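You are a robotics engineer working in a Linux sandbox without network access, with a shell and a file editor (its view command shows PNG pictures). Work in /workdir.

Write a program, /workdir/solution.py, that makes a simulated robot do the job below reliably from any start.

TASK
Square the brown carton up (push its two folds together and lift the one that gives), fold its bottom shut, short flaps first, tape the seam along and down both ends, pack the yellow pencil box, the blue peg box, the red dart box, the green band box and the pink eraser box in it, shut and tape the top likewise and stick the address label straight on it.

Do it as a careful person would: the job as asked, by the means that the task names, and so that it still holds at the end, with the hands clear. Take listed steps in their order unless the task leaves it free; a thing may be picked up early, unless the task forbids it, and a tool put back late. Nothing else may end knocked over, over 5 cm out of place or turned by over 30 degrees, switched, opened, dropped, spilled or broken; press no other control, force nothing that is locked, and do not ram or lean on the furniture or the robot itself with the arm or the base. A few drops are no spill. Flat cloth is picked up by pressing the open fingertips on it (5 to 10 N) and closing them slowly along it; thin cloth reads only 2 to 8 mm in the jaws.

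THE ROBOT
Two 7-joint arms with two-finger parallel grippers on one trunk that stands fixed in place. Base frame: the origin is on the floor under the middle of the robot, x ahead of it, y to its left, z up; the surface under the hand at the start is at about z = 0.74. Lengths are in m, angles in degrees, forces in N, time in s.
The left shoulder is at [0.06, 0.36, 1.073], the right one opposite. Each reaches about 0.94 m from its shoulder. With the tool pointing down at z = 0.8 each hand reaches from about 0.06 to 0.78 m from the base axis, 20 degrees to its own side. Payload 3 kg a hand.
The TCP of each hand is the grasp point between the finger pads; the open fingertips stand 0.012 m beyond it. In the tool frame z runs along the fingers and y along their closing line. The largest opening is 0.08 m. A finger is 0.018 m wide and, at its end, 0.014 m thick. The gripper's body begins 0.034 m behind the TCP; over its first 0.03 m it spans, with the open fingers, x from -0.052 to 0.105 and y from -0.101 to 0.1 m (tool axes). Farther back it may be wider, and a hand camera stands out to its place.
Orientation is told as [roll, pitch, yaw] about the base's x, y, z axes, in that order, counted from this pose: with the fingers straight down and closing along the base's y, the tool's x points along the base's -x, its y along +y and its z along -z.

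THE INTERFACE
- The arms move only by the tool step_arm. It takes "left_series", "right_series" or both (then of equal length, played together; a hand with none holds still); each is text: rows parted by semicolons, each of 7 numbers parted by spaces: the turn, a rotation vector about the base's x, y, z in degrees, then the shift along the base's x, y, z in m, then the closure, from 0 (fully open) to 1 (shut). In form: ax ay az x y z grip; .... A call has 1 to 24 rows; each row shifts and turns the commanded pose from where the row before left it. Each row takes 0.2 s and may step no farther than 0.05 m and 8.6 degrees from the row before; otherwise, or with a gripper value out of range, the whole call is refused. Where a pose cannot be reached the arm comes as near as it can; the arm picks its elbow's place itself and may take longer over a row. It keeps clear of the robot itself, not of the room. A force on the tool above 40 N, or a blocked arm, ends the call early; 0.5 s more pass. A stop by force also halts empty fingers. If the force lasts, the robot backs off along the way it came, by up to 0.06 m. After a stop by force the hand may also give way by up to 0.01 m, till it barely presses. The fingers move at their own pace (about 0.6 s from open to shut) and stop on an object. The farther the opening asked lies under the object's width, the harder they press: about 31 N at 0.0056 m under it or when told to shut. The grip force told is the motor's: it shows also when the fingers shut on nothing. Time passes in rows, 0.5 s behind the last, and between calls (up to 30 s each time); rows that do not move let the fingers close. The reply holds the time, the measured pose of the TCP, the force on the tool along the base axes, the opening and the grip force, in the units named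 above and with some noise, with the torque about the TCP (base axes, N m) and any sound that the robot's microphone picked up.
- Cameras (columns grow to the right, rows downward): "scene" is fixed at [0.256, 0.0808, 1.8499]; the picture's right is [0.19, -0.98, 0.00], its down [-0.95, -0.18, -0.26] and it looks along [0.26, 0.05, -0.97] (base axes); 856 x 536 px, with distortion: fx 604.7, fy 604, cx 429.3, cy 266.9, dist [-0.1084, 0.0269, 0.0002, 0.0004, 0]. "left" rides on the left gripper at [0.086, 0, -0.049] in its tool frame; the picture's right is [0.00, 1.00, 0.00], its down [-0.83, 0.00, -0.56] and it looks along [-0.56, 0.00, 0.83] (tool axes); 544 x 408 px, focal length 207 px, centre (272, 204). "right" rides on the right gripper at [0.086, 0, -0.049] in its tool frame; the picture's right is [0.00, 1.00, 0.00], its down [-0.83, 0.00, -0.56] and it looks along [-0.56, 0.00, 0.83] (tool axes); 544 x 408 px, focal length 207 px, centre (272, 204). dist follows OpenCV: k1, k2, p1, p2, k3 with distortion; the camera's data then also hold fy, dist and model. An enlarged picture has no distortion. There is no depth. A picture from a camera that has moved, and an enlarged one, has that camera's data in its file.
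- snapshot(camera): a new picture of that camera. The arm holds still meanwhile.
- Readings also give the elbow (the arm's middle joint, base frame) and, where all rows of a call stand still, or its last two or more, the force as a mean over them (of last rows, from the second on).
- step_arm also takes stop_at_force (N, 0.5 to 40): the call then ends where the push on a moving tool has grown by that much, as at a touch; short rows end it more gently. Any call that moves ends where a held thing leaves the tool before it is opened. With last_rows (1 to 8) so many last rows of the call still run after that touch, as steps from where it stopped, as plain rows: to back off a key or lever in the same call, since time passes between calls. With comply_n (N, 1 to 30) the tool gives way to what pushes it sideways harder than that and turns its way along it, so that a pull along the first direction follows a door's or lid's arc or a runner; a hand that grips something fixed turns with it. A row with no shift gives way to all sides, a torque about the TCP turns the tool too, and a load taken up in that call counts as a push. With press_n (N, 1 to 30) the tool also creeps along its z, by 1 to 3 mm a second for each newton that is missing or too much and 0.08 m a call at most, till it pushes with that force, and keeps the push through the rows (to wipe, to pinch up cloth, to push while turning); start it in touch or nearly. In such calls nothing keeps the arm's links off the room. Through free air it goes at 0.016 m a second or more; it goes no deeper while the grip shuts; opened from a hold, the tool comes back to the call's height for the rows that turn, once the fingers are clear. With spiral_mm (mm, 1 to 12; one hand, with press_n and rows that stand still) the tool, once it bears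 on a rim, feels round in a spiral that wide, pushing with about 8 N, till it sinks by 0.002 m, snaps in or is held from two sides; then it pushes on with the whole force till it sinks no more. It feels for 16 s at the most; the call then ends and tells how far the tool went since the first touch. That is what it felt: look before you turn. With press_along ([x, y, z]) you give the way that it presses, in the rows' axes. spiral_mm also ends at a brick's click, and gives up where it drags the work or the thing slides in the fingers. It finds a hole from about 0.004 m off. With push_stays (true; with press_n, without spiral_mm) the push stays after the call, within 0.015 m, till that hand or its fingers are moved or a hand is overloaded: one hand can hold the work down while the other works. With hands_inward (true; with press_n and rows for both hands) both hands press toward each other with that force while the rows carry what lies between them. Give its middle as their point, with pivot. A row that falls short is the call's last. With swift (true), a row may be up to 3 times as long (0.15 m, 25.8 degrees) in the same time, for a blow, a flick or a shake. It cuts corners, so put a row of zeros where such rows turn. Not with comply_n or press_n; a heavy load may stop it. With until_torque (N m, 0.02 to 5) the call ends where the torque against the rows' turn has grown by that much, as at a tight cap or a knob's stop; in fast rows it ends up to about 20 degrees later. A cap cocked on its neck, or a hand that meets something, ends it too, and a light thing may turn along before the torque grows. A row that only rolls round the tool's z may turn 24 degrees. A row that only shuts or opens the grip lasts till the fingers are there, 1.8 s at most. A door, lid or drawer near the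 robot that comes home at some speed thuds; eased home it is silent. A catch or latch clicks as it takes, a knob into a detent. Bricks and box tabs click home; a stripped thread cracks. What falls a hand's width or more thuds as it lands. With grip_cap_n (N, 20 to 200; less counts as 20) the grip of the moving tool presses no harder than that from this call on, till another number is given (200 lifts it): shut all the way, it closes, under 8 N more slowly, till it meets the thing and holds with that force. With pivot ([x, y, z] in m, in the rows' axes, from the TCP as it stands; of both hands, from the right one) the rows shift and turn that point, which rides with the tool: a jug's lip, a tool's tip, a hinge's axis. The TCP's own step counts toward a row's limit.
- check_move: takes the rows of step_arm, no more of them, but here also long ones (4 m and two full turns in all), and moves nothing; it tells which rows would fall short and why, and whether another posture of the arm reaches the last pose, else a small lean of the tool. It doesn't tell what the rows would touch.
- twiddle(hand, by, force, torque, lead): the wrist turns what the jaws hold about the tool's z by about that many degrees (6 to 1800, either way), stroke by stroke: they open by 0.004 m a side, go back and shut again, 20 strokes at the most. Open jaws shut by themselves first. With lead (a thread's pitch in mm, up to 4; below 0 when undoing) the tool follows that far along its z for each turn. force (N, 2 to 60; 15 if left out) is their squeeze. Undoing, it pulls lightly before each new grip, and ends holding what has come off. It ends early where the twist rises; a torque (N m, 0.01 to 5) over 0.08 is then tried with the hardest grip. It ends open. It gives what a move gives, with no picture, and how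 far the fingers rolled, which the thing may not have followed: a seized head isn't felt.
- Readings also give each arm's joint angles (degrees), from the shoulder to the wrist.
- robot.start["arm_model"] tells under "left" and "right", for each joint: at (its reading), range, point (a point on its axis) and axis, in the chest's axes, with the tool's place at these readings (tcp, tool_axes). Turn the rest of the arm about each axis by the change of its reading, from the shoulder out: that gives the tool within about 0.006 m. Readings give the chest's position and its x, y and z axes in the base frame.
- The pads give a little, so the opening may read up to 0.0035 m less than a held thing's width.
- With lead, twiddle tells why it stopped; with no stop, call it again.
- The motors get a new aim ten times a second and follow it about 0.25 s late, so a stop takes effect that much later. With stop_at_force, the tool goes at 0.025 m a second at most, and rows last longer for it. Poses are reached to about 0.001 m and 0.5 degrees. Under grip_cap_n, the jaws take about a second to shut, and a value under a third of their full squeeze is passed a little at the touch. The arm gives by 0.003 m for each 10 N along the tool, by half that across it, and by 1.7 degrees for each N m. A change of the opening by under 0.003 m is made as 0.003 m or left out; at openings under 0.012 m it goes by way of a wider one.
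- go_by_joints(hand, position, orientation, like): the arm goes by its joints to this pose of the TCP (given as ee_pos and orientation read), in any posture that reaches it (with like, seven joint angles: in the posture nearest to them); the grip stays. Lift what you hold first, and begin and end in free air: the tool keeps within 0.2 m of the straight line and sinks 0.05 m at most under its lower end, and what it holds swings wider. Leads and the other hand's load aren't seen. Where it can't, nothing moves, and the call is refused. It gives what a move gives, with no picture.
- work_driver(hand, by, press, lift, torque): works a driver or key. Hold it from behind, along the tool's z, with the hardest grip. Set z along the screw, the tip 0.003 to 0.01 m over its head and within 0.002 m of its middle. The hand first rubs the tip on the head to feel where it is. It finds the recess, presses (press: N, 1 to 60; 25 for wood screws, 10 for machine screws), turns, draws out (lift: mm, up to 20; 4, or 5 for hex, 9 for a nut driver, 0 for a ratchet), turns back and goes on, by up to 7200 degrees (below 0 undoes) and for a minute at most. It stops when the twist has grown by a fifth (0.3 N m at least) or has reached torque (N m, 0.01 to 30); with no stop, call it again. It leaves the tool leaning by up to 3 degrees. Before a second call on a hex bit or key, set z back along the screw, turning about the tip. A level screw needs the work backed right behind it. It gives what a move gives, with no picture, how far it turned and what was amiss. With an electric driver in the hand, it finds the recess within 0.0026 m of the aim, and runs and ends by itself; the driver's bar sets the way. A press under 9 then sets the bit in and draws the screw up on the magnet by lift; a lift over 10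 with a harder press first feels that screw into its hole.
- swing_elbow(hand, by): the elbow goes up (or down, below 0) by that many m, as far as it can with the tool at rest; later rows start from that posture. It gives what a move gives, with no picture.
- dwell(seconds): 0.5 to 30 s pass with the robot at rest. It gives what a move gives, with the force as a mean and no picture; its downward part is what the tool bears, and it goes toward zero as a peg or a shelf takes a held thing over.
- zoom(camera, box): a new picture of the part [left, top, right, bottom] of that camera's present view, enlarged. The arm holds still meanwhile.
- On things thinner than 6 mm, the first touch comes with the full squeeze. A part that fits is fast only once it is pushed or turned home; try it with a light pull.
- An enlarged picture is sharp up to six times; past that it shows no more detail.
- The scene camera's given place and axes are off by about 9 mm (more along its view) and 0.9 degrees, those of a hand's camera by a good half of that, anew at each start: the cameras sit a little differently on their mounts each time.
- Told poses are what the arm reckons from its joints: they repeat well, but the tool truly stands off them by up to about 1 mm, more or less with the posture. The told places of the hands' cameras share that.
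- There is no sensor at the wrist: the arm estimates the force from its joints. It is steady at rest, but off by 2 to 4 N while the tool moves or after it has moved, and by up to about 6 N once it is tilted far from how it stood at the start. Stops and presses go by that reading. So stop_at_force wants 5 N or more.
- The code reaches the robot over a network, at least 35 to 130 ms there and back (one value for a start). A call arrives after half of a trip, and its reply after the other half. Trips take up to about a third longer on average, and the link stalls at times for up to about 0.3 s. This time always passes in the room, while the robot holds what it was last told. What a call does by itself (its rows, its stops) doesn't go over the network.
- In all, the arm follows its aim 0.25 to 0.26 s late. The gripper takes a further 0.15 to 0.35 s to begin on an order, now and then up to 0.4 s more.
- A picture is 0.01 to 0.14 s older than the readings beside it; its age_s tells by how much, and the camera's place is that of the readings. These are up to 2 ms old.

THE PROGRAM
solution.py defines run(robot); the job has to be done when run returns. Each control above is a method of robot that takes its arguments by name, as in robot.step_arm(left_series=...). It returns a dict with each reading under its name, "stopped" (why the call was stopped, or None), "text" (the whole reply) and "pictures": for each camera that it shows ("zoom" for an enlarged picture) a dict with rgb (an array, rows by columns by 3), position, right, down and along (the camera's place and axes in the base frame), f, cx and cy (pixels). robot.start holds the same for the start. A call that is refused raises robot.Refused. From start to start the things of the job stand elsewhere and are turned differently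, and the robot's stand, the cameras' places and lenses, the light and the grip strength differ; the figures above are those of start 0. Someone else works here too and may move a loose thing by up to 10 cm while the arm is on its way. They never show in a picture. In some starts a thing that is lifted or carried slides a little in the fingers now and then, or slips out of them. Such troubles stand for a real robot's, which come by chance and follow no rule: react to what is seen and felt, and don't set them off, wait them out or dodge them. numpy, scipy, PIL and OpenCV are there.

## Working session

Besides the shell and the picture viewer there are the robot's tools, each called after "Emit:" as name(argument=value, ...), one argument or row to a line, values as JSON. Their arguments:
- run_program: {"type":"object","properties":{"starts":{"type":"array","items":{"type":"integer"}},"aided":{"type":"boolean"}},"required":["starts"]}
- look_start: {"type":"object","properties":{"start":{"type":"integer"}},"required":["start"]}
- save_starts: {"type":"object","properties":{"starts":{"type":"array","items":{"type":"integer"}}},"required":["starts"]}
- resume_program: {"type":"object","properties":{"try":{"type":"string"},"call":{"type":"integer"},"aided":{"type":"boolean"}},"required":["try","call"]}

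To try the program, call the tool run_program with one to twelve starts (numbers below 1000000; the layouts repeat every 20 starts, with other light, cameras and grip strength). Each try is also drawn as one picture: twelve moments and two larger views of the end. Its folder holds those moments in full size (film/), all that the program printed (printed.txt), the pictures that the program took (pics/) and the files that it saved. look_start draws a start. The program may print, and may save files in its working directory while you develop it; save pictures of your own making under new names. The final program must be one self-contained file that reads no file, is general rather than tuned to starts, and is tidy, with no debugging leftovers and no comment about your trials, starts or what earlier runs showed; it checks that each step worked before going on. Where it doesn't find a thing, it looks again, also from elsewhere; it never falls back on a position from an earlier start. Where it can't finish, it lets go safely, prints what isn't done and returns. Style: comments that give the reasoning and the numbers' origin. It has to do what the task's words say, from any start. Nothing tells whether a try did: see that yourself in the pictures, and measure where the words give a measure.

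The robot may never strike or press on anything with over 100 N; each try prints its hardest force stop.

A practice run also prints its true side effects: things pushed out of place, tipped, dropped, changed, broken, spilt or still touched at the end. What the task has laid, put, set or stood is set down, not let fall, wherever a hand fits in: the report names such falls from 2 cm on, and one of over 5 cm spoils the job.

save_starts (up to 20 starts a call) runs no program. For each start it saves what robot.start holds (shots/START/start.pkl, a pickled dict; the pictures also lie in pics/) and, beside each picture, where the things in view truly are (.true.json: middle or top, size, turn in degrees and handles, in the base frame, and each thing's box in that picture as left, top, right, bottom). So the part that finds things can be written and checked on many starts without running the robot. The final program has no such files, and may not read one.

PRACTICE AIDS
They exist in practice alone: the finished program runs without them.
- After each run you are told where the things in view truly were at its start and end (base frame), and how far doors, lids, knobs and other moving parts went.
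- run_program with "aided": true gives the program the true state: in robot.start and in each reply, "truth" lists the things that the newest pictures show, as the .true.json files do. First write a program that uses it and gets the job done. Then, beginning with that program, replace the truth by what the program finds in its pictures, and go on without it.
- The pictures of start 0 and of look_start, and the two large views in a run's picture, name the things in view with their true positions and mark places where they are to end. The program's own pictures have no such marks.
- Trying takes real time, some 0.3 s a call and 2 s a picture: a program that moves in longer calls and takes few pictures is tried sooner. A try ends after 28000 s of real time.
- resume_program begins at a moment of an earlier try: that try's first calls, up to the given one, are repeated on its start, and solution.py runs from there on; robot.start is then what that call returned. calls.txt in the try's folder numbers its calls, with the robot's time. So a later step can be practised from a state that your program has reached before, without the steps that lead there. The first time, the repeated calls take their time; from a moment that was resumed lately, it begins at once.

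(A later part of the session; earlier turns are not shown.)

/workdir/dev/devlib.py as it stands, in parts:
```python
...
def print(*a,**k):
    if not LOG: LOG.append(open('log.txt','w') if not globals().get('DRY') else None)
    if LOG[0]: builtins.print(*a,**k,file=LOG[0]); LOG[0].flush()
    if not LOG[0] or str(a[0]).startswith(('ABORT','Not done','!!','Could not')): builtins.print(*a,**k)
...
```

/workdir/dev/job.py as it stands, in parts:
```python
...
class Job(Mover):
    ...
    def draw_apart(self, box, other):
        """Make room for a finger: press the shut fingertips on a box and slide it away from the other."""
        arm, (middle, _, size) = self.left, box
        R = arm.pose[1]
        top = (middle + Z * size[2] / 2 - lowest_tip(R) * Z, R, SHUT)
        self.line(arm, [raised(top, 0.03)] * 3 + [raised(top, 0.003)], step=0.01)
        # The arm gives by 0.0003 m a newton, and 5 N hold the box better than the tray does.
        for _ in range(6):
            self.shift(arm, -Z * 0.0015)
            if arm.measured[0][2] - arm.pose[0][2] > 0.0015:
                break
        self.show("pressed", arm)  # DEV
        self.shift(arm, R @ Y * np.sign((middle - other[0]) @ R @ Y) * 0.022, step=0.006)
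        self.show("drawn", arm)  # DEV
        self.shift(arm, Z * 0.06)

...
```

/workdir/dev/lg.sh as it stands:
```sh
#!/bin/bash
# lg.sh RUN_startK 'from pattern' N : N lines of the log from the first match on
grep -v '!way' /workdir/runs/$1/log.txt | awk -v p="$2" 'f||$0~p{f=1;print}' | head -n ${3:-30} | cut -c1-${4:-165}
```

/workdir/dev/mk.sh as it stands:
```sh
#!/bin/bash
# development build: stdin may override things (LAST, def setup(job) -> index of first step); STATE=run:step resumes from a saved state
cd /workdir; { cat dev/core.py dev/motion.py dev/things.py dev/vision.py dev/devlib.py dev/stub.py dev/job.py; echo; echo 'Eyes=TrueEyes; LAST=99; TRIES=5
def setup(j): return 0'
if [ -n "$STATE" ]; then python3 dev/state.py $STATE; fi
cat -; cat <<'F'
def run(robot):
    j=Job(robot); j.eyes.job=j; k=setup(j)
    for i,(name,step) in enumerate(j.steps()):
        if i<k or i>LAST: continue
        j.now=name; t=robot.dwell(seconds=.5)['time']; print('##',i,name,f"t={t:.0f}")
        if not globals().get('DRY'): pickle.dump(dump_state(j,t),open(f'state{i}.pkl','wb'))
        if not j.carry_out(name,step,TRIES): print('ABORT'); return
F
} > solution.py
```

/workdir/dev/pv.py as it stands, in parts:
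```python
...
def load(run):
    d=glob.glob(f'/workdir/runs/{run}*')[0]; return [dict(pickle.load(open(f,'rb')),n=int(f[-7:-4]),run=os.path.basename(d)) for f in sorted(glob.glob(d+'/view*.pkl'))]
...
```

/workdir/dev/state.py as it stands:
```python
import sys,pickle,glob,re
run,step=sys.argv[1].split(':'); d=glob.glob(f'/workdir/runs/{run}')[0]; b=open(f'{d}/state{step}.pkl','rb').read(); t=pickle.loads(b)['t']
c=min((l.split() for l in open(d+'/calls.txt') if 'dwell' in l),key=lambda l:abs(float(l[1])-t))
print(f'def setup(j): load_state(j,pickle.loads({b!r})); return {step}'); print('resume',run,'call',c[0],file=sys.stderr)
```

```bash
cd /workdir; dev/lg.sh 106_start115 '## 7' 40 170
```

```text
## 7 pack the yellow pencil box t=404
    yellow30 (0.494,0.463,0.753) 25 err (-0.8,-0.1,-1.0) 0.1
    blue31 (0.527,0.385,0.759) 25 err (-1.0,0.1,-1.0) -0.1
    red31 None true (0.567,0.309,0.755)
    green31 (0.606,0.477,0.760) 24 err (-2.7,-0.3,-1.0) -1.0
    pink31 (0.649,0.387,0.756) 25 err (-2.1,0.7,-1.0) -0.1
   0.0 (0.00,0.00,-1.00) 0.064
    blue32 (0.529,0.383,0.759) 19 err (0.7,-1.8,-1.0) -6.3
    red32 None true (0.567,0.309,0.755)
    green32 (0.623,0.482,0.760) 25 err (13.8,4.9,-1.0) -0.3
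    pink32 None true (0.651,0.386,0.757)
    yellow32 (0.528,0.443,0.753) 22 err (-1.0,0.4,-1.0) 1.0
   0.0 (0.00,0.00,-1.00) 0.064
    blue33 (0.528,0.385,0.759) 23 err (-0.4,-0.2,-1.0) -1.6
    red33 None true (0.567,0.309,0.755)
    green33 (0.618,0.481,0.760) 23 err (8.7,3.7,-1.0) -1.7
    pink33 None true (0.651,0.386,0.757)
    yellow33 (0.528,0.443,0.753) 22 err (-0.8,0.1,-1.0) 0.5
[pressed] |L (528,443,776) e(0.1,0.0,2.4) F(0.3,-0.7,4.5) w0.0
[drawn] |L (520,463,776) e(0.3,-0.4,2.5) F(1.5,-1.6,2.7) w0.0
   0.0 (0.00,0.00,-1.00) 0.064
    blue34 (0.527,0.385,0.759) 24 err (-0.6,0.4,-1.0) -1.5
    red34 None true (0.567,0.309,0.755)
    green34 (0.608,0.477,0.760) 23 err (-0.9,-0.9,-1.0) -1.7
    pink34 None true (0.651,0.387,0.757)
    yellow34 (0.520,0.462,0.753) 21 err (-0.5,0.2,-1.0) -0.5
   0.02 (0.00,0.00,-1.00) 0.064
    blue35 None true (0.528,0.385,0.760)
    red35 None true (0.567,0.309,0.755)
    green35 (0.609,0.477,0.760) 24 err (-0.2,-0.9,-1.0) -0.9
    pink35 None true (0.651,0.387,0.757)
    yellow35 (0.520,0.462,0.753) -160 err (-0.6,0.1,-1.0) -0.7
[yellow pencil box] |L (502,455,766) e(0.2,0.1,0.0) F(0.6,0.8,-2.0) w44.1
[let go] |L (518,69,873) e(0.1,0.2,0.2) F(0.1,0.9,-1.9) w52.2 thud
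   standing (0.472,0.050) d(-1,-1) yaw -2.6 skew -0.2 (1,0,1,1) q0.70 err (-1.8,0.5) 0.3 -0.0 
## 8 pack the blue peg box t=452
    blue38 (0.527,0.385,0.759) 25 err (-0.6,-0.3,-1.0) 0.1
    red39 (0.566,0.310,0.754) 25 err (-1.1,0.5,-1.0) -0.0
    green39 (0.607,0.477,0.760) 25 err (-2.2,-0.9,-1.0) 0.4
    pink39 (0.649,0.387,0.756) 25 err (-1.6,-0.2,-1.0) 0.1
```

```bash
cd /workdir; sed -i 's/@ R @ Y) \* 0.022, step=0.006)/@ R @ Y) * 0.026, step=0.006)/' dev/job.py; dev/mk.sh </dev/null; grep -c '!' runs/105_start11[234]/log.txt; grep -h '!' runs/105_start11[234]/log.txt | grep -v '!way' | cut -c1-170; grep -h 'gun [0-9]' runs/105_start11[2345]/log.txt | cut -c1-40
```

```text
runs/105_start112/log.txt:26
runs/105_start113/log.txt:40
runs/105_start114/log.txt:32
!! diamond the arm was stopped: stopped in row 22 (right hand): the force on the tool passed its limit at 40 N (the readings are from after the stop); the commanded pose 
  !plan right tape (1.84,16.67,3.03,8.23,0.25) (0.4,1.0,0.0,1.0,1.0) (-35,50,79,101,80,34,43) -> (-40,58,82,117,96,30,30)
  !plan right tape (1.49,17.32,2.39,7.98,0.22) (0.4,1.0,0.4,1.0,1.0) (-36,57,77,104,72,38,41) -> (-41,65,77,119,84,33,32)
  !audit left lim/wall/free/own/other (2.98,2.41,3.03,8.49,-0.02) (0.460,0.031,0.869) (30,25,6,114,13,66,-108)
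  !plan right tape (1.54,16.46,3.03,8.34,0.27) (0.4,0.7,0.0,1.0,1.0) (-32,57,80,97,62,38,55) -> (-39,63,83,116,75,31,46)
  !plan left view (2.16,-0.16,3.03,7.41,11.75) (0.0,0.0,0.0,0.0,0.0) (-39,12,25,131,-2,41,57) -> (-39,12,25,131,-2,41,57)
  !plan left view (1.90,-0.65,3.03,6.40,9.67) (0.0,0.0,0.0,0.0,0.0) (60,32,-74,132,51,48,81) -> (60,32,-74,132,51,48,81)
  !plan left view (2.29,-1.42,3.03,7.62,11.80) (0.0,0.0,0.0,0.0,0.0) (-41,14,29,128,-10,45,5) -> (-41,14,29,128,-10,45,5)
  !plan left view (0.60,-1.25,3.03,5.94,11.50) (0.0,0.0,0.0,0.0,0.0) (42,13,-53,138,21,31,-197) -> (42,13,-53,138,21,31,-197)
  !plan left view (2.16,-0.70,3.03,7.47,11.65) (0.0,0.0,0.0,0.0,0.0) (-32,12,21,131,-13,41,-51) -> (-32,12,21,131,-13,41,-51)
  !plan left view (1.93,-1.25,3.03,6.45,12.05) (0.0,0.0,0.0,0.0,0.0) (-54,12,42,135,-21,35,-105) -> (-54,12,42,135,-21,35,-105)
  !plan left view (2.19,-0.09,3.03,6.97,11.70) (0.0,0.0,0.0,0.0,0.0) (35,17,-48,130,24,44,39) -> (35,17,-48,130,24,44,39)
  !plan left view (2.14,-0.58,3.03,6.58,8.20) (0.0,0.0,0.0,0.0,0.0) (66,56,-85,130,71,67,71) -> (66,56,-85,130,71,67,71)
  !plan left view (2.26,-1.35,3.03,7.66,11.41) (0.0,0.0,0.0,0.0,0.0) (2,13,-14,129,4,44,-5) -> (2,13,-14,129,4,44,-5)
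  !plan left view (0.60,-1.18,3.03,5.86,11.46) (0.0,0.0,0.0,0.0,0.0) (44,13,-54,138,21,31,-197) -> (44,13,-54,138,21,31,-197)
  !plan left view (2.12,-0.63,3.03,7.41,11.42) (0.0,0.0,0.0,0.0,0.0) (6,11,-17,132,-2,40,-59) -> (6,11,-17,132,-2,40,-59)
  !plan left view (1.68,-1.18,3.03,6.54,7.18) (0.0,0.0,0.0,0.0,0.0) (71,65,-86,130,71,67,-165) -> (71,65,-86,130,71,67,-165)
  !plan left reach_box (2.08,0.37,3.03,6.71,8.58) (0.3,0.0,0.0,0.9,0.9) (60,52,-72,129,66,54,7) -> (60,52,-72,129,66,54,7)
  !plan right tape (1.52,17.46,2.39,7.93,0.25) (0.4,1.0,0.4,1.0,1.0) (-36,57,77,105,73,38,41) -> (-40,64,77,119,85,34,32)
  !audit left lim/wall/free/own/other (2.92,2.69,3.03,8.44,-0.03) (0.455,0.030,0.869) (33,24,2,116,15,65,-108)
  !plan right tape (1.55,16.56,3.03,8.20,0.25) (0.4,0.7,0.0,1.0,1.0) (-33,57,81,98,62,39,55) -> (-40,63,83,117,74,31,47)
  !plan right tape (1.46,17.38,2.39,8.32,0.23) (0.4,1.0,0.4,1.0,1.0) (-34,58,75,101,71,39,43) -> (-39,64,76,116,82,34,34)
  !audit left lim/wall/free/own/other (3.13,2.60,3.03,8.61,-0.04) (0.476,0.030,0.869) (28,27,6,111,12,67,-108)
[gun 42.1] |R (468,-295,768) e(-0.8,-0.4
[gun 41.9] |R (469,-294,768) e(-0.5,0.0,
[gun 36.0] |R (525,-308,768) e(-0.7,-0.0
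[gun 36.0] |R (526,-308,768) e(-0.3,0.1,
[gun 39.9] |R (521,-343,768) e(-0.2,0.0,
[gun 39.8] |R (521,-343,768) e(-0.4,0.1,
[gun 40.4] |R (477,-256,768) e(-0.8,0.0,
```

Emit:
run_program(
  starts=[116,117,118,119],
  aided=true,
)

```text
start 116: the program ran to its end; ended at 763 s after 442 calls; force stops 0; side effects: none; picture: runs/107_start116/film.png
truly, at the start (base frame, m): brown carton middle [0.546, 0.042, 0.742], turned -77.0 degrees; yellow pencil box middle [0.582, 0.435, 0.754], turned -9.0 degrees; brown carton inside top [0.507, 0.033, 0.813], turned -77.0 degrees; blue peg box middle [0.565, 0.351, 0.76], turned -9.0 degrees; red dart box middle [0.555, 0.267, 0.755], turned -9.0 degrees; green band box middle [0.684, 0.383, 0.761], turned -9.0 degrees; pink eraser box middle [0.668, 0.284, 0.757], turned -9.0 degrees; address label middle [0.576, -0.446, 0.815], turned -87.0 degrees; brown carton back bottom flap middle [0.499, -0.113, 0.751], turned to 0.0 degrees (shut 90.0, open 0.0); brown carton front bottom flap middle [0.467, 0.023, 0.742], turned to 0.0 degrees (shut 90.0, open 0.0); brown carton left bottom flap middle [0.463, 0.053, 0.748], turned to 0.0 degrees (shut 90.0, open 0.0); brown carton back wall middle [0.578, -0.094, 0.751], turned to 178.0 degrees (shut 90.0, open 0.0); brown carton left wall middle [0.539, 0.071, 0.748], turned to 2.0 degrees (shut 90.0, open 0.0); grey stock tray middle [0.615, 0.343, 0.746], turned -9.0 degrees; brown carton back top flap middle [0.657, -0.075, 0.751], turned to 0.0 degrees (shut 90.0, open 0.0); brown carton left top flap middle [0.614, 0.089, 0.748], turned to 0.0 degrees (shut 90.0, open 0.0)
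truly, at the end (base frame, m): brown carton middle [0.52, 0.123, 0.787], turned -2.0 degrees; yellow pencil box middle [0.561, 0.05, 0.757], turned -91.0 degrees; brown carton inside top [0.518, 0.051, 0.748], turned -2.0 degrees; blue peg box middle [0.513, 0.051, 0.76], turned -91.0 degrees; red dart box middle [0.465, 0.052, 0.758], turned -91.0 degrees; green band box middle [0.559, 0.049, 0.784], turned -91.0 degrees; pink eraser box middle [0.466, 0.053, 0.782], turned -90.0 degrees; address label middle [0.52, 0.028, 0.835], turned -90.0 degrees; label feeder middle [0.602, -0.445, 0.777], turned -87.0 degrees; brown carton front top flap middle [0.519, 0.087, 0.833], turned to 90.0 degrees (shut 90.0, open 0.0); brown carton left top flap middle [0.452, 0.053, 0.829], turned to 89.7 degrees (shut 90.0, open 0.0); grey stock tray middle [0.615, 0.343, 0.746], turned -9.0 degrees; brown carton right top flap middle [0.584, 0.049, 0.829], turned to 89.7 degrees (shut 90.0, open 0.0); brown carton left wall middle [0.416, 0.054, 0.787], turned to 89.7 degrees (shut 90.0, open 0.0); brown carton back top flap middle [0.517, 0.015, 0.833], turned to 90.0 degrees (shut 90.0, open 0.0); red tape gun middle [0.606, -0.252, 0.769], turned 6.0 degrees
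truly, parts that move: brown carton back bottom flap turns from 90 (shut) to 0 (open) degrees: 0 at the start, -1.2 to 90.1 on the way, 90 at the end; brown carton front bottom flap turns from 90 (shut) to 0 (open) degrees: 0 at the start, -1.3 to 90.1 on the way, 90 at the end; brown carton left bottom flap turns from 90 (shut) to 0 (open) degrees: 0 at the start, 0 to 108 on the way, 89.7 at the end; brown carton back wall turns from 90 (shut) to 0 (open) degrees: 178 at the start, 45 to 178 on the way, 90.3 at the end; brown carton left wall turns from 90 (shut) to 0 (open) degrees: 2 at the start, 2 to 135 on the way, 89.7 at the end; brown carton back top flap turns from 90 (shut) to 0 (open) degrees: 0 at the start, 0 to 90.1 on the way, 90 at the end; brown carton left top flap turns from 90 (shut) to 0 (open) degrees: 0 at the start, 0 to 108.9 on the way, 89.7 at the end; brown carton right bottom flap turns from 90 (shut) to 0 (open) degrees: -0 at the start, -0 to 107.3 on the way, 89.7 at the end

start 117: the program ran to its end; ended at 768 s after 446 calls; force stops 0; side effects: none; picture: runs/107_start117/film.png
truly, at the start (base frame, m): brown carton middle [0.387, -0.004, 0.742], turned -79.0 degrees; yellow pencil box middle [0.476, 0.444, 0.754], turned -26.0 degrees; brown carton inside top [0.348, -0.011, 0.813], turned -79.0 degrees; blue peg box middle [0.437, 0.369, 0.76], turned -26.0 degrees; red dart box middle [0.402, 0.291, 0.755], turned -26.0 degrees; green band box middle [0.559, 0.365, 0.761], turned -26.0 degrees; pink eraser box middle [0.515, 0.275, 0.757], turned -26.0 degrees; address label middle [0.474, -0.514, 0.815], turned -93.0 degrees; grey stock tray middle [0.482, 0.347, 0.746], turned -26.0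 degrees; brown carton back top flap middle [0.493, -0.127, 0.751], turned to 0.0 degrees (shut 90.0, open 0.0); brown carton back wall middle [0.413, -0.141, 0.751], turned to 178.0 degrees (shut 90.0, open 0.0); brown carton front top flap middle [0.467, 0.011, 0.742], turned to 0.0 degrees (shut 90.0, open 0.0); brown carton left top flap middle [0.458, 0.04, 0.748], turned to 0.0 degrees (shut 90.0, open 0.0); brown carton left wall middle [0.382, 0.026, 0.748], turned to 2.0 degrees (shut 90.0, open 0.0); brown carton back bottom flap middle [0.333, -0.156, 0.751], turned to 0.0 degrees (shut 90.0, open 0.0); brown carton front bottom flap middle [0.307, -0.019, 0.742], turned to 0.0 degrees (shut 90.0, open 0.0)
truly, at the end (base frame, m): brown carton middle [0.48, 0.12, 0.787], turned -4.0 degrees; yellow pencil box middle [0.517, 0.047, 0.757], turned -93.0 degrees; brown carton inside top [0.475, 0.048, 0.748], turned -4.0 degrees; blue peg box middle [0.469, 0.05, 0.76], turned -93.0 degrees; red dart box middle [0.423, 0.052, 0.758], turned -94.0 degrees; green band box middle [0.515, 0.045, 0.784], turned -93.0 degrees; pink eraser box middle [0.424, 0.051, 0.782], turned -93.0 degrees; address label middle [0.476, 0.026, 0.835], turned -93.0 degrees; label feeder middle [0.5, -0.516, 0.777], turned -93.0 degrees; red tape gun middle [0.45, -0.305, 0.769], turned -10.0 degrees; grey stock tray middle [0.482, 0.347, 0.746], turned -26.0 degrees; brown carton front top flap middle [0.477, 0.084, 0.833], turned to 90.0 degrees (shut 90.0, open 0.0); brown carton left top flap middle [0.409, 0.053, 0.829], turned to 89.7 degrees (shut 90.0, open 0.0); brown carton right top flap middle [0.541, 0.044, 0.829], turned to 89.7 degrees (shut 90.0, open 0.0); brown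 carton back top flap middle [0.473, 0.012, 0.833], turned to 89.9 degrees (shut 90.0, open 0.0); brown carton left wall middle [0.373, 0.055, 0.787], turned to 89.7 degrees (shut 90.0, open 0.0)
truly, parts that move: brown carton back top flap turns from 90 (shut) to 0 (open) degrees: 0 at the start, -0.1 to 90.1 on the way, 89.9 at the end; brown carton back wall turns from 90 (shut) to 0 (open) degrees: 178 at the start, 45 to 178 on the way, 90.3 at the end; brown carton front top flap turns from 90 (shut) to 0 (open) degrees: 0 at the start, 0 to 90.1 on the way, 90 at the end; brown carton left top flap turns from 90 (shut) to 0 (open) degrees: 0 at the start, 0 to 108.9 on the way, 89.7 at the end; brown carton left wall turns from 90 (shut) to 0 (open) degrees: 2 at the start, 2 to 135 on the way, 89.7 at the end; brown carton back bottom flap turns from 90 (shut) to 0 (open) degrees: 0 at the start, -0.9 to 90 on the way, 90 at the end; brown carton front bottom flap turns from 90 (shut) to 0 (open) degrees: 0 at the start, -1.3 to 90.1 on the way, 90 at the end; brown carton right wall turns from 90 (shut) to 0 (open) degrees: 2 at the start, 2 to 135 on the way, 89.7 at the end

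start 118: the program ran to its end; ended at 780 s after 452 calls; force stops 0; side effects: none; picture: runs/107_start118/film.png
truly, at the start (base frame, m): brown carton middle [0.463, -0.007, 0.742], turned -121.0 degrees; yellow pencil box middle [0.343, 0.403, 0.754], turned 8.0 degrees; brown carton inside top [0.429, 0.013, 0.813], turned -121.0 degrees; blue peg box middle [0.352, 0.318, 0.76], turned 8.0 degrees; red dart box middle [0.366, 0.235, 0.755], turned 8.0 degrees; green band box middle [0.456, 0.383, 0.761], turned 8.0 degrees; pink eraser box middle [0.469, 0.283, 0.757], turned 8.0 degrees; address label middle [0.469, -0.472, 0.815], turned -83.0 degrees; grey stock tray middle [0.401, 0.325, 0.746], turned 8.0 degrees; brown carton back wall middle [0.392, -0.127, 0.751], turned to 178.0 degrees (shut 90.0, open 0.0); brown carton back bottom flap middle [0.322, -0.085, 0.751], turned to 0.0 degrees (shut 90.0, open 0.0); brown carton left wall middle [0.479, 0.019, 0.748], turned to 2.0 degrees (shut 90.0, open 0.0); brown carton left bottom flap middle [0.412, 0.059, 0.748], turned to 0.0 degrees (shut 90.0, open 0.0); brown carton front bottom flap middle [0.393, 0.035, 0.742], turned to 0.0 degrees (shut 90.0, open 0.0); brown carton back top flap middle [0.462, -0.169, 0.751], turned to 0.0 degrees (shut 90.0, open 0.0); brown carton left top flap middle [0.545, -0.021, 0.748], turned to 0.0 degrees (shut 90.0, open 0.0)
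truly, at the end (base frame, m): brown carton middle [0.47, 0.119, 0.787], turned -2.0 degrees; yellow pencil box middle [0.514, 0.048, 0.757], turned -92.0 degrees; brown carton inside top [0.468, 0.047, 0.748], turned -2.0 degrees; blue peg box middle [0.465, 0.05, 0.759], turned -92.0 degrees; red dart box middle [0.418, 0.053, 0.758], turned -93.0 degrees; green band box middle [0.511, 0.048, 0.784], turned -92.0 degrees; pink eraser box middle [0.419, 0.052, 0.782], turned -93.0 degrees; address label middle [0.471, 0.024, 0.835], turned -93.0 degrees; label feeder middle [0.495, -0.469, 0.777], turned -83.0 degrees; grey stock tray middle [0.401, 0.325, 0.746], turned 8.0 degrees; brown carton front top flap middle [0.469, 0.083, 0.833], turned to 90.1 degrees (shut 90.0, open 0.0); red tape gun middle [0.477, -0.284, 0.769], turned -3.0 degrees; brown carton left top flap middle [0.402, 0.05, 0.829], turned to 89.8 degrees (shut 90.0, open 0.0); brown carton right top flap middle [0.534, 0.045, 0.829], turned to 89.8 degrees (shut 90.0, open 0.0); brown carton back top flap middle [0.467, 0.011, 0.833], turned to 90.1 degrees (shut 90.0, open 0.0); brown carton left wall middle [0.366, 0.051, 0.787], turned to 89.7 degrees (shut 90.0, open 0.0)
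truly, parts that move: brown carton back wall turns from 90 (shut) to 0 (open) degrees: 178 at the start, 45 to 178 on the way, 90.3 at the end; brown carton back bottom flap turns from 90 (shut) to 0 (open) degrees: 0 at the start, -1.4 to 90.1 on the way, 90 at the end; brown carton left wall turns from 90 (shut) to 0 (open) degrees: 2 at the start, 2 to 135 on the way, 89.7 at the end; brown carton left bottom flap turns from 90 (shut) to 0 (open) degrees: 0 at the start, 0 to 108.3 on the way, 89.7 at the end; brown carton front bottom flap turns from 90 (shut) to 0 (open) degrees: 0 at the start, -2.2 to 90.1 on the way, 90 at the end; brown carton back top flap turns from 90 (shut) to 0 (open) degrees: 0 at the start, -0.3 to 90.2 on the way, 90.1 at the end; brown carton left top flap turns from 90 (shut) to 0 (open) degrees: 0 at the start, 0 to 108 on the way, 89.8 at the end; brown carton front top flap turns from 90 (shut) to 0 (open) degrees: 0 at the start, 0 to 90.2 on the way, 90.1 at the end

start 119: the program ran to its end; ended at 901 s after 508 calls; force stops 0; side effects: none; picture: runs/107_start119/film.png
truly, at the start (base frame, m): brown carton middle [0.536, 0.148, 0.742], turned -73.0 degrees; yellow pencil box middle [0.64, 0.357, 0.754], turned 93.0 degrees; brown carton inside top [0.498, 0.136, 0.813], turned -73.0 degrees; blue peg box middle [0.726, 0.358, 0.76], turned 93.0 degrees; red dart box middle [0.81, 0.365, 0.755], turned 93.0 degrees; green band box middle [0.671, 0.467, 0.761], turned 93.0 degrees; pink eraser box middle [0.77, 0.472, 0.757], turned 93.0 degrees; address label middle [0.613, -0.372, 0.815], turned -88.0 degrees; carton leaflet middle [0.867, -0.045, 0.873], turned -93.0 degrees; brown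 carton back top flap middle [0.655, 0.039, 0.751], turned to 0.0 degrees (shut 90.0, open 0.0); brown carton right top flap middle [0.66, 0.009, 0.744], turned to -0.0 degrees (shut 90.0, open 0.0); brown carton back wall middle [0.577, 0.014, 0.751], turned to 178.0 degrees (shut 90.0, open 0.0); brown carton right wall middle [0.586, -0.015, 0.744], turned to 2.0 degrees (shut 90.0, open 0.0); grey stock tray middle [0.723, 0.408, 0.746], turned 93.0 degrees; red tape gun middle [0.574, -0.22, 0.769], turned -4.0 degrees; brown carton right bottom flap middle [0.512, -0.037, 0.744], turned to -0.0 degrees (shut 90.0, open 0.0)
truly, at the end (base frame, m): brown carton middle [0.519, 0.117, 0.787], turned -1.0 degrees; yellow pencil box middle [0.561, 0.046, 0.757], turned 87.0 degrees; brown carton inside top [0.518, 0.045, 0.748], turned -1.0 degrees; blue peg box middle [0.514, 0.045, 0.76], turned 87.0 degrees; red dart box middle [0.468, 0.045, 0.758], turned 87.0 degrees; green band box middle [0.562, 0.045, 0.784], turned 87.0 degrees; pink eraser box middle [0.47, 0.044, 0.782], turned 86.0 degrees; address label middle [0.521, 0.022, 0.836], turned -89.0 degrees; brown carton front top flap middle [0.518, 0.082, 0.833], turned to 90.0 degrees (shut 90.0, open 0.0); label feeder middle [0.639, -0.371, 0.777], turned -88.0 degrees; brown carton left top flap middle [0.453, 0.047, 0.829], turned to 89.7 degrees (shut 90.0, open 0.0); brown carton right top flap middle [0.585, 0.044, 0.829], turned to 89.7 degrees (shut 90.0, open 0.0); red tape gun middle [0.577, -0.219, 0.769], turned -4.0 degrees; brown carton left wall middle [0.417, 0.046, 0.787], turned to 89.1 degrees (shut 90.0, open 0.0); brown carton back top flap middle [0.519, 0.009, 0.833], turned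 to 89.9 degrees (shut 90.0, open 0.0); brown carton front bottom flap middle [0.518, 0.082, 0.742], turned to 90.0 degrees (shut 90.0, open 0.0)
truly, parts that move: brown carton back top flap turns from 90 (shut) to 0 (open) degrees: 0 at the start, -0.1 to 90 on the way, 89.9 at the end; brown carton right top flap turns from 90 (shut) to 0 (open) degrees: -0 at the start, -0 to 107.6 on the way, 89.7 at the end; brown carton back wall turns from 90 (shut) to 0 (open) degrees: 178 at the start, 45 to 178 on the way, 90.9 at the end; brown carton right wall turns from 90 (shut) to 0 (open) degrees: 2 at the start, 2 to 135 on the way, 89.1 at the end; brown carton right bottom flap turns from 90 (shut) to 0 (open) degrees: -0 at the start, -0 to 107.7 on the way, 89.7 at the end; brown carton left top flap turns from 90 (shut) to 0 (open) degrees: 0 at the start, 0 to 111.2 on the way, 89.7 at the end; brown carton left wall turns from 90 (shut) to 0 (open) degrees: 2 at the start, 2 to 135 on the way, 89.1 at the end; brown carton back bottom flap turns from 90 (shut) to 0 (open) degrees: 0 at the start, -0.8 to 90 on the way, 90 at the end
Could not tape the bottom: the tape does not take hold on the far end
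```

```bash
cd /workdir; dev/lg.sh 107_start119 '## 4' 44 150; grep -h 'gun [0-9]' runs/107_start11[6-9]/log.txt | cut -c1-12 | tr '\n' ' '
```

```text
## 4 tape the bottom t=197
[shut] |L (448,62,919) e(0.2,-1.3,5.6) F(1.4,-2.4,11.1) w62.9
   standing (0.522,0.061) d(-0,0) yaw -2.6 skew 0.0 (90,90,90,90) q0.63 err (-0.7,1.5) -0.4 -0.1 
   dark 0.73
    gun19 (0.536,-0.234,0.768) -4 
[gun 37.2] |R (536,-234,768) e(-0.5,0.1,0.3) F(-0.8,0.3,1.7) w22.0
  !plan right tape (1.65,20.92,3.03,8.26,0.29) (0.4,1.0,0.0,1.0,1.0) (-34,55,80,99,68,37,51) -> (-40,61,83,116,82,30,41)
   in hand (0.2,0.2,3.2)
[(86.0,-126.0,-39.0) M 0.03] |R (669,55,1041) e(-0.5,-0.4,-0.0) F(-2.5,-1.9,-5.0) w22.0
[(86.0,-108.0,-39.0) M 0.87] |R (653,56,1042) e(1.4,-0.0,0.8) F(2.5,-2.2,-4.1) w22.0
[(86.0,-105.0,-39.0) M 1.10] |R (650,56,1042) e(1.3,-0.7,1.1) F(3.8,-1.2,-4.3) w22.0
[(86.0,-103.0,-4.0) M 0.94] |R (648,57,1076) e(1.7,-0.1,-0.1) F(2.5,-1.3,-5.6) w22.3
[(86.0,-126.0,-4.0) M -0.11] |R (669,55,1076) e(-0.1,-0.6,-0.7) F(-3.4,-1.9,-4.0) w22.0
[(86.0,-126.0,-39.0) M 0.10] |R (668,56,1041) e(-0.8,-0.1,-0.3) F(-2.6,-3.0,-4.3) w22.0
[(86.0,-108.0,-39.0) M 0.93] |R (652,56,1042) e(1.2,-0.3,0.4) F(2.7,-1.9,-5.3) w22.0
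[(86.0,-105.0,-39.0) M 1.22] |R (650,56,1042) e(1.7,-1.1,0.7) F(3.4,-1.4,-4.4) w22.0
[(86.0,-102.0,-39.0) M 1.14] |R (648,56,1042) e(2.3,-1.0,0.8) F(2.9,-1.5,-3.8) w22.3
[(86.0,-99.0,-39.0) M 1.17] |R (645,56,1042) e(2.3,-0.9,0.4) F(3.2,-1.1,-3.5) w22.3
[(86.0,-96.0,-39.0) M 1.15] |R (642,56,1042) e(2.4,-1.4,0.8) F(3.4,-2.6,-4.2) w22.6
[(86.0,-94.0,-4.0) M 1.15] |R (639,56,1077) e(2.0,-0.9,0.4) F(4.2,-1.6,-6.1) w22.9
[(86.0,-126.0,-4.0) M 0.02] |R (669,56,1076) e(-0.7,-0.2,-0.5) F(-2.9,-3.0,-4.5) w22.0
Could not tape the bottom: the tape does not take hold on the far end
[] |L (448,62,918) e(-0.3,-1.3,4.5) F(-2.1,-0.4,7.9) w63.5 |R (669,56,1076) e(-0.7,-0.2,-0.5) F(-2.9,-3.0,-4.5) w22.0
   q (35,2,3,145,-17,24,51) (27,30,-7,100,112,78,43)
    {'right wall': 87.2, 'back wall': 92.8} [[0.521, 0.139, 0.856], -177.0, 90]
[laid] |R (536,-234,768) e(-0.4,0.2,0.4) F(0.5,0.6,-3.6) w22.0
   standing (0.519,0.066) d(-2,5) yaw 2.4 skew 0.0 (85,85,54,47) q0.69 err (-1.7,-0.6) 0.1 -2.3 (-4,-4,2,-6)
[shut] |L (446,63,918) e(0.1,-0.6,4.9) F(0.7,-0.5,9.8) w63.2
   standing (0.519,0.067) d(-1,1) yaw 0.8 skew 0.0 (90,90,90,90) q0.57 err (-2.3,-0.1) -1.8 -2.6 
   dark 0.73
    gun25 (0.538,-0.234,0.768) -4 
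[gun 37.0] |R (538,-234,768) e(-0.2,-0.1,-0.3) F(1.4,1.0,1.1) w22.0
  !plan right tape (1.54,20.45,3.03,8.34,0.28) (0.4,0.7,0.0,0.7,1.0) (-32,57,80,97,62,38,55) -> (-39,63,83,115,75,31,46)
   in hand (-0.5,0.8,0.1)
[(86.0,-126.0,-39.0) M 0.02] |R (666,70,1041) e(-0.6,-0.5,-0.0) F(-3.8,-1.7,-4.5) w22.0
[(86.0,-108.0,-39.0) M 1.04] |R (650,70,1042) e(1.7,-0.6,0.7) F(3.3,-0.4,-3.9) w22.0 rip
[(86.0,-106.0,-4.0) M 1.03] |R (648,69,1076) e(1.7,-0.9,-0.2) F(1.5,-1.5,-5.4) w22.0 rip
[(100.0,-88.0,13.0) M -0.16] |R (670,71,1085) e(0.2,0.6,2.3) F(-1.1,-1.4,2.4) w22.0 rip
[(100.0,0.0,13.0) M -0.32] |R (583,70,1085) e(0.4,0.3,2.1) F(-1.1,-2.1,3.2) w22.0 rip rip
[(55.0,60.0,12.0) M 0.58] |R (386,67,1080) e(-0.6,0.8,1.1) F(-2.4,-1.3,1.7) w22.0 rip rip rip
   in hand (-2.0,0.9,0.3)
[(25.0,100.0,13.0) M 0.38] |R (274,65,1021) e(-0.8,0.3,-1.0) F(-2.9,-2.3,-0.4) w22.0 rip rip
[(22.0,118.0,-12.0) M -0.09] |R (252,65,988) e(-0.2,0.4,-0.8) F(-2.6,-2.4,-4.2) w22.0
[(22.0,112.0,-14.0) M -0.70] |R (256,65,985) e(-2.2,0.2,-1.9) F(-8.3,-2.6,-3.7) w22.0 rip
[gun 44.6] | [gun 43.5] | [gun 21.7] | [gun 22.4] | [gun 27.9] | [gun 28.3] | [gun 37.2] | [gun 37.0] | [gun 36.7] | 
```

```bash
cd /workdir; ls runs/107_start119/pics | grep -v json | sed -n 18,34p | tr '\n' ' '; python3 dev/pv.py 107_start119 4 300 handle; python3 - <<'E'
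import pickle,glob
for f in sorted(glob.glob('runs/107_start119/view02*.pkl')):
    d=pickle.load(open(f,'rb')); print(f[-7:-4],d['caller'],d.get('kind'),d.get('answer') if d.get('kind')=='handle' else '', d['truth'].get('red tape gun',{}).get('centre'))
E
sed -n '/    def handle/,$p' dev/vision.py
```

```text
099_zoom.png 117_zoom.png 126_zoom.png 133_zoom.png 136_zoom.png 139_right.png 143_right.png 147_right.png 176_zoom.png 191_zoom.png 197_zoom.png 199_zoom.png 202_right.png 207_right.png 210_right.png 232_right.png 259_zoom.png 020 tape None  [0.574, -0.22, 0.769]
021 tape handle [-4.11039663e-05 -1.88928716e-02 -8.06416220e+00] [0.574, -0.219, 0.769]
022 tape handle [ 1.88790673e-04 -1.87361953e-02 -4.90506435e+00] [0.689, 0.057, 1.145]
023 see_carton carton  None
024 see_carton carton  None
025 views_round gun  None
026 tape None  [0.576, -0.22, 0.769]
027 tape handle [ 1.02892168e-04 -1.95974550e-02 -8.18720571e+00] [0.576, -0.219, 0.769]
028 tape handle [-3.56756800e-04 -1.87989165e-02 -8.05538661e+00] [0.686, 0.069, 1.145]
029 tape handle [-1.91236694e-03 -1.87024294e-02 -7.91366488e+00] [0.422, 0.066, 1.06]
    def handle(self, view):
        """The held gun's handle in tool axes: x of its front end (NaN if hidden), z of its back, and its slope.

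        It runs up the middle of the picture, and its width in each row tells how near it is.
        """
        r, g, b = np.moveaxis(blurred(view.rgb, 1), 2, 0)
        slope, rows = np.gradient(cv2.blur(r - (g + b) / 2, (1, 5)), axis=1), np.arange(4, 290, 2)
        edges = []
        for k in (1, -1):
            columns = 150 + (k * slope[rows, 150:394]).argmax(1)
            before, here, after = (slope[rows, columns + d] for d in (-1, 0, 1))
            line, share = robust_line(rows, columns + 0.5 + (after - before) / (4 * here - 2 * before - 2 * after + 1e-9), 1)
            if share < 0.4:
                return None
            edges.append(np.c_[np.polyval(line, rows), rows])
        if (edges[1] - edges[0])[:, 0].min() < 35:
            return None
        P, R = view.tool
        place = (view.eye()[0] - P) @ R
        left, right = (view.rays(edge) @ R for edge in edges)
        spine = place + (left + right) / 2 * (GUN_HANDLE / (right - left)[:, 1:2])
        slope, height = np.polyfit(spine[:, 0], spine[:, 2], 1)
        height -= 0.01  # its rounded back stands so far over its widest part
        # Its end is grey, and the roll behind it is yellowish.
        rows = np.arange(310, 408)
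        columns = np.polyval(np.polyfit(edges[0][:, 1], (edges[0] + edges[1])[:, 0] / 2, 1), rows).round().astype(int)
        tone = np.log([np.mean([c[rows, np.clip(columns + d, 0, 543)] for d in range(-15, 16)], 0) + 4 for c in (g, b)])
        step = (tone[0] - tone[1])[4:] - (tone[0] - tone[1])[:-4]
        row = 2 + step.argmax()
        ray = view.rays(vec(columns[row], rows[row])) @ R
        end = place[0] + ray[0] * (height + slope * place[0] - place[2]) / (ray[2] - slope * ray[0])
        return vec(end if step.max() > 0.15 else np.nan, height, -np.degrees(np.arctan(slope)))
```

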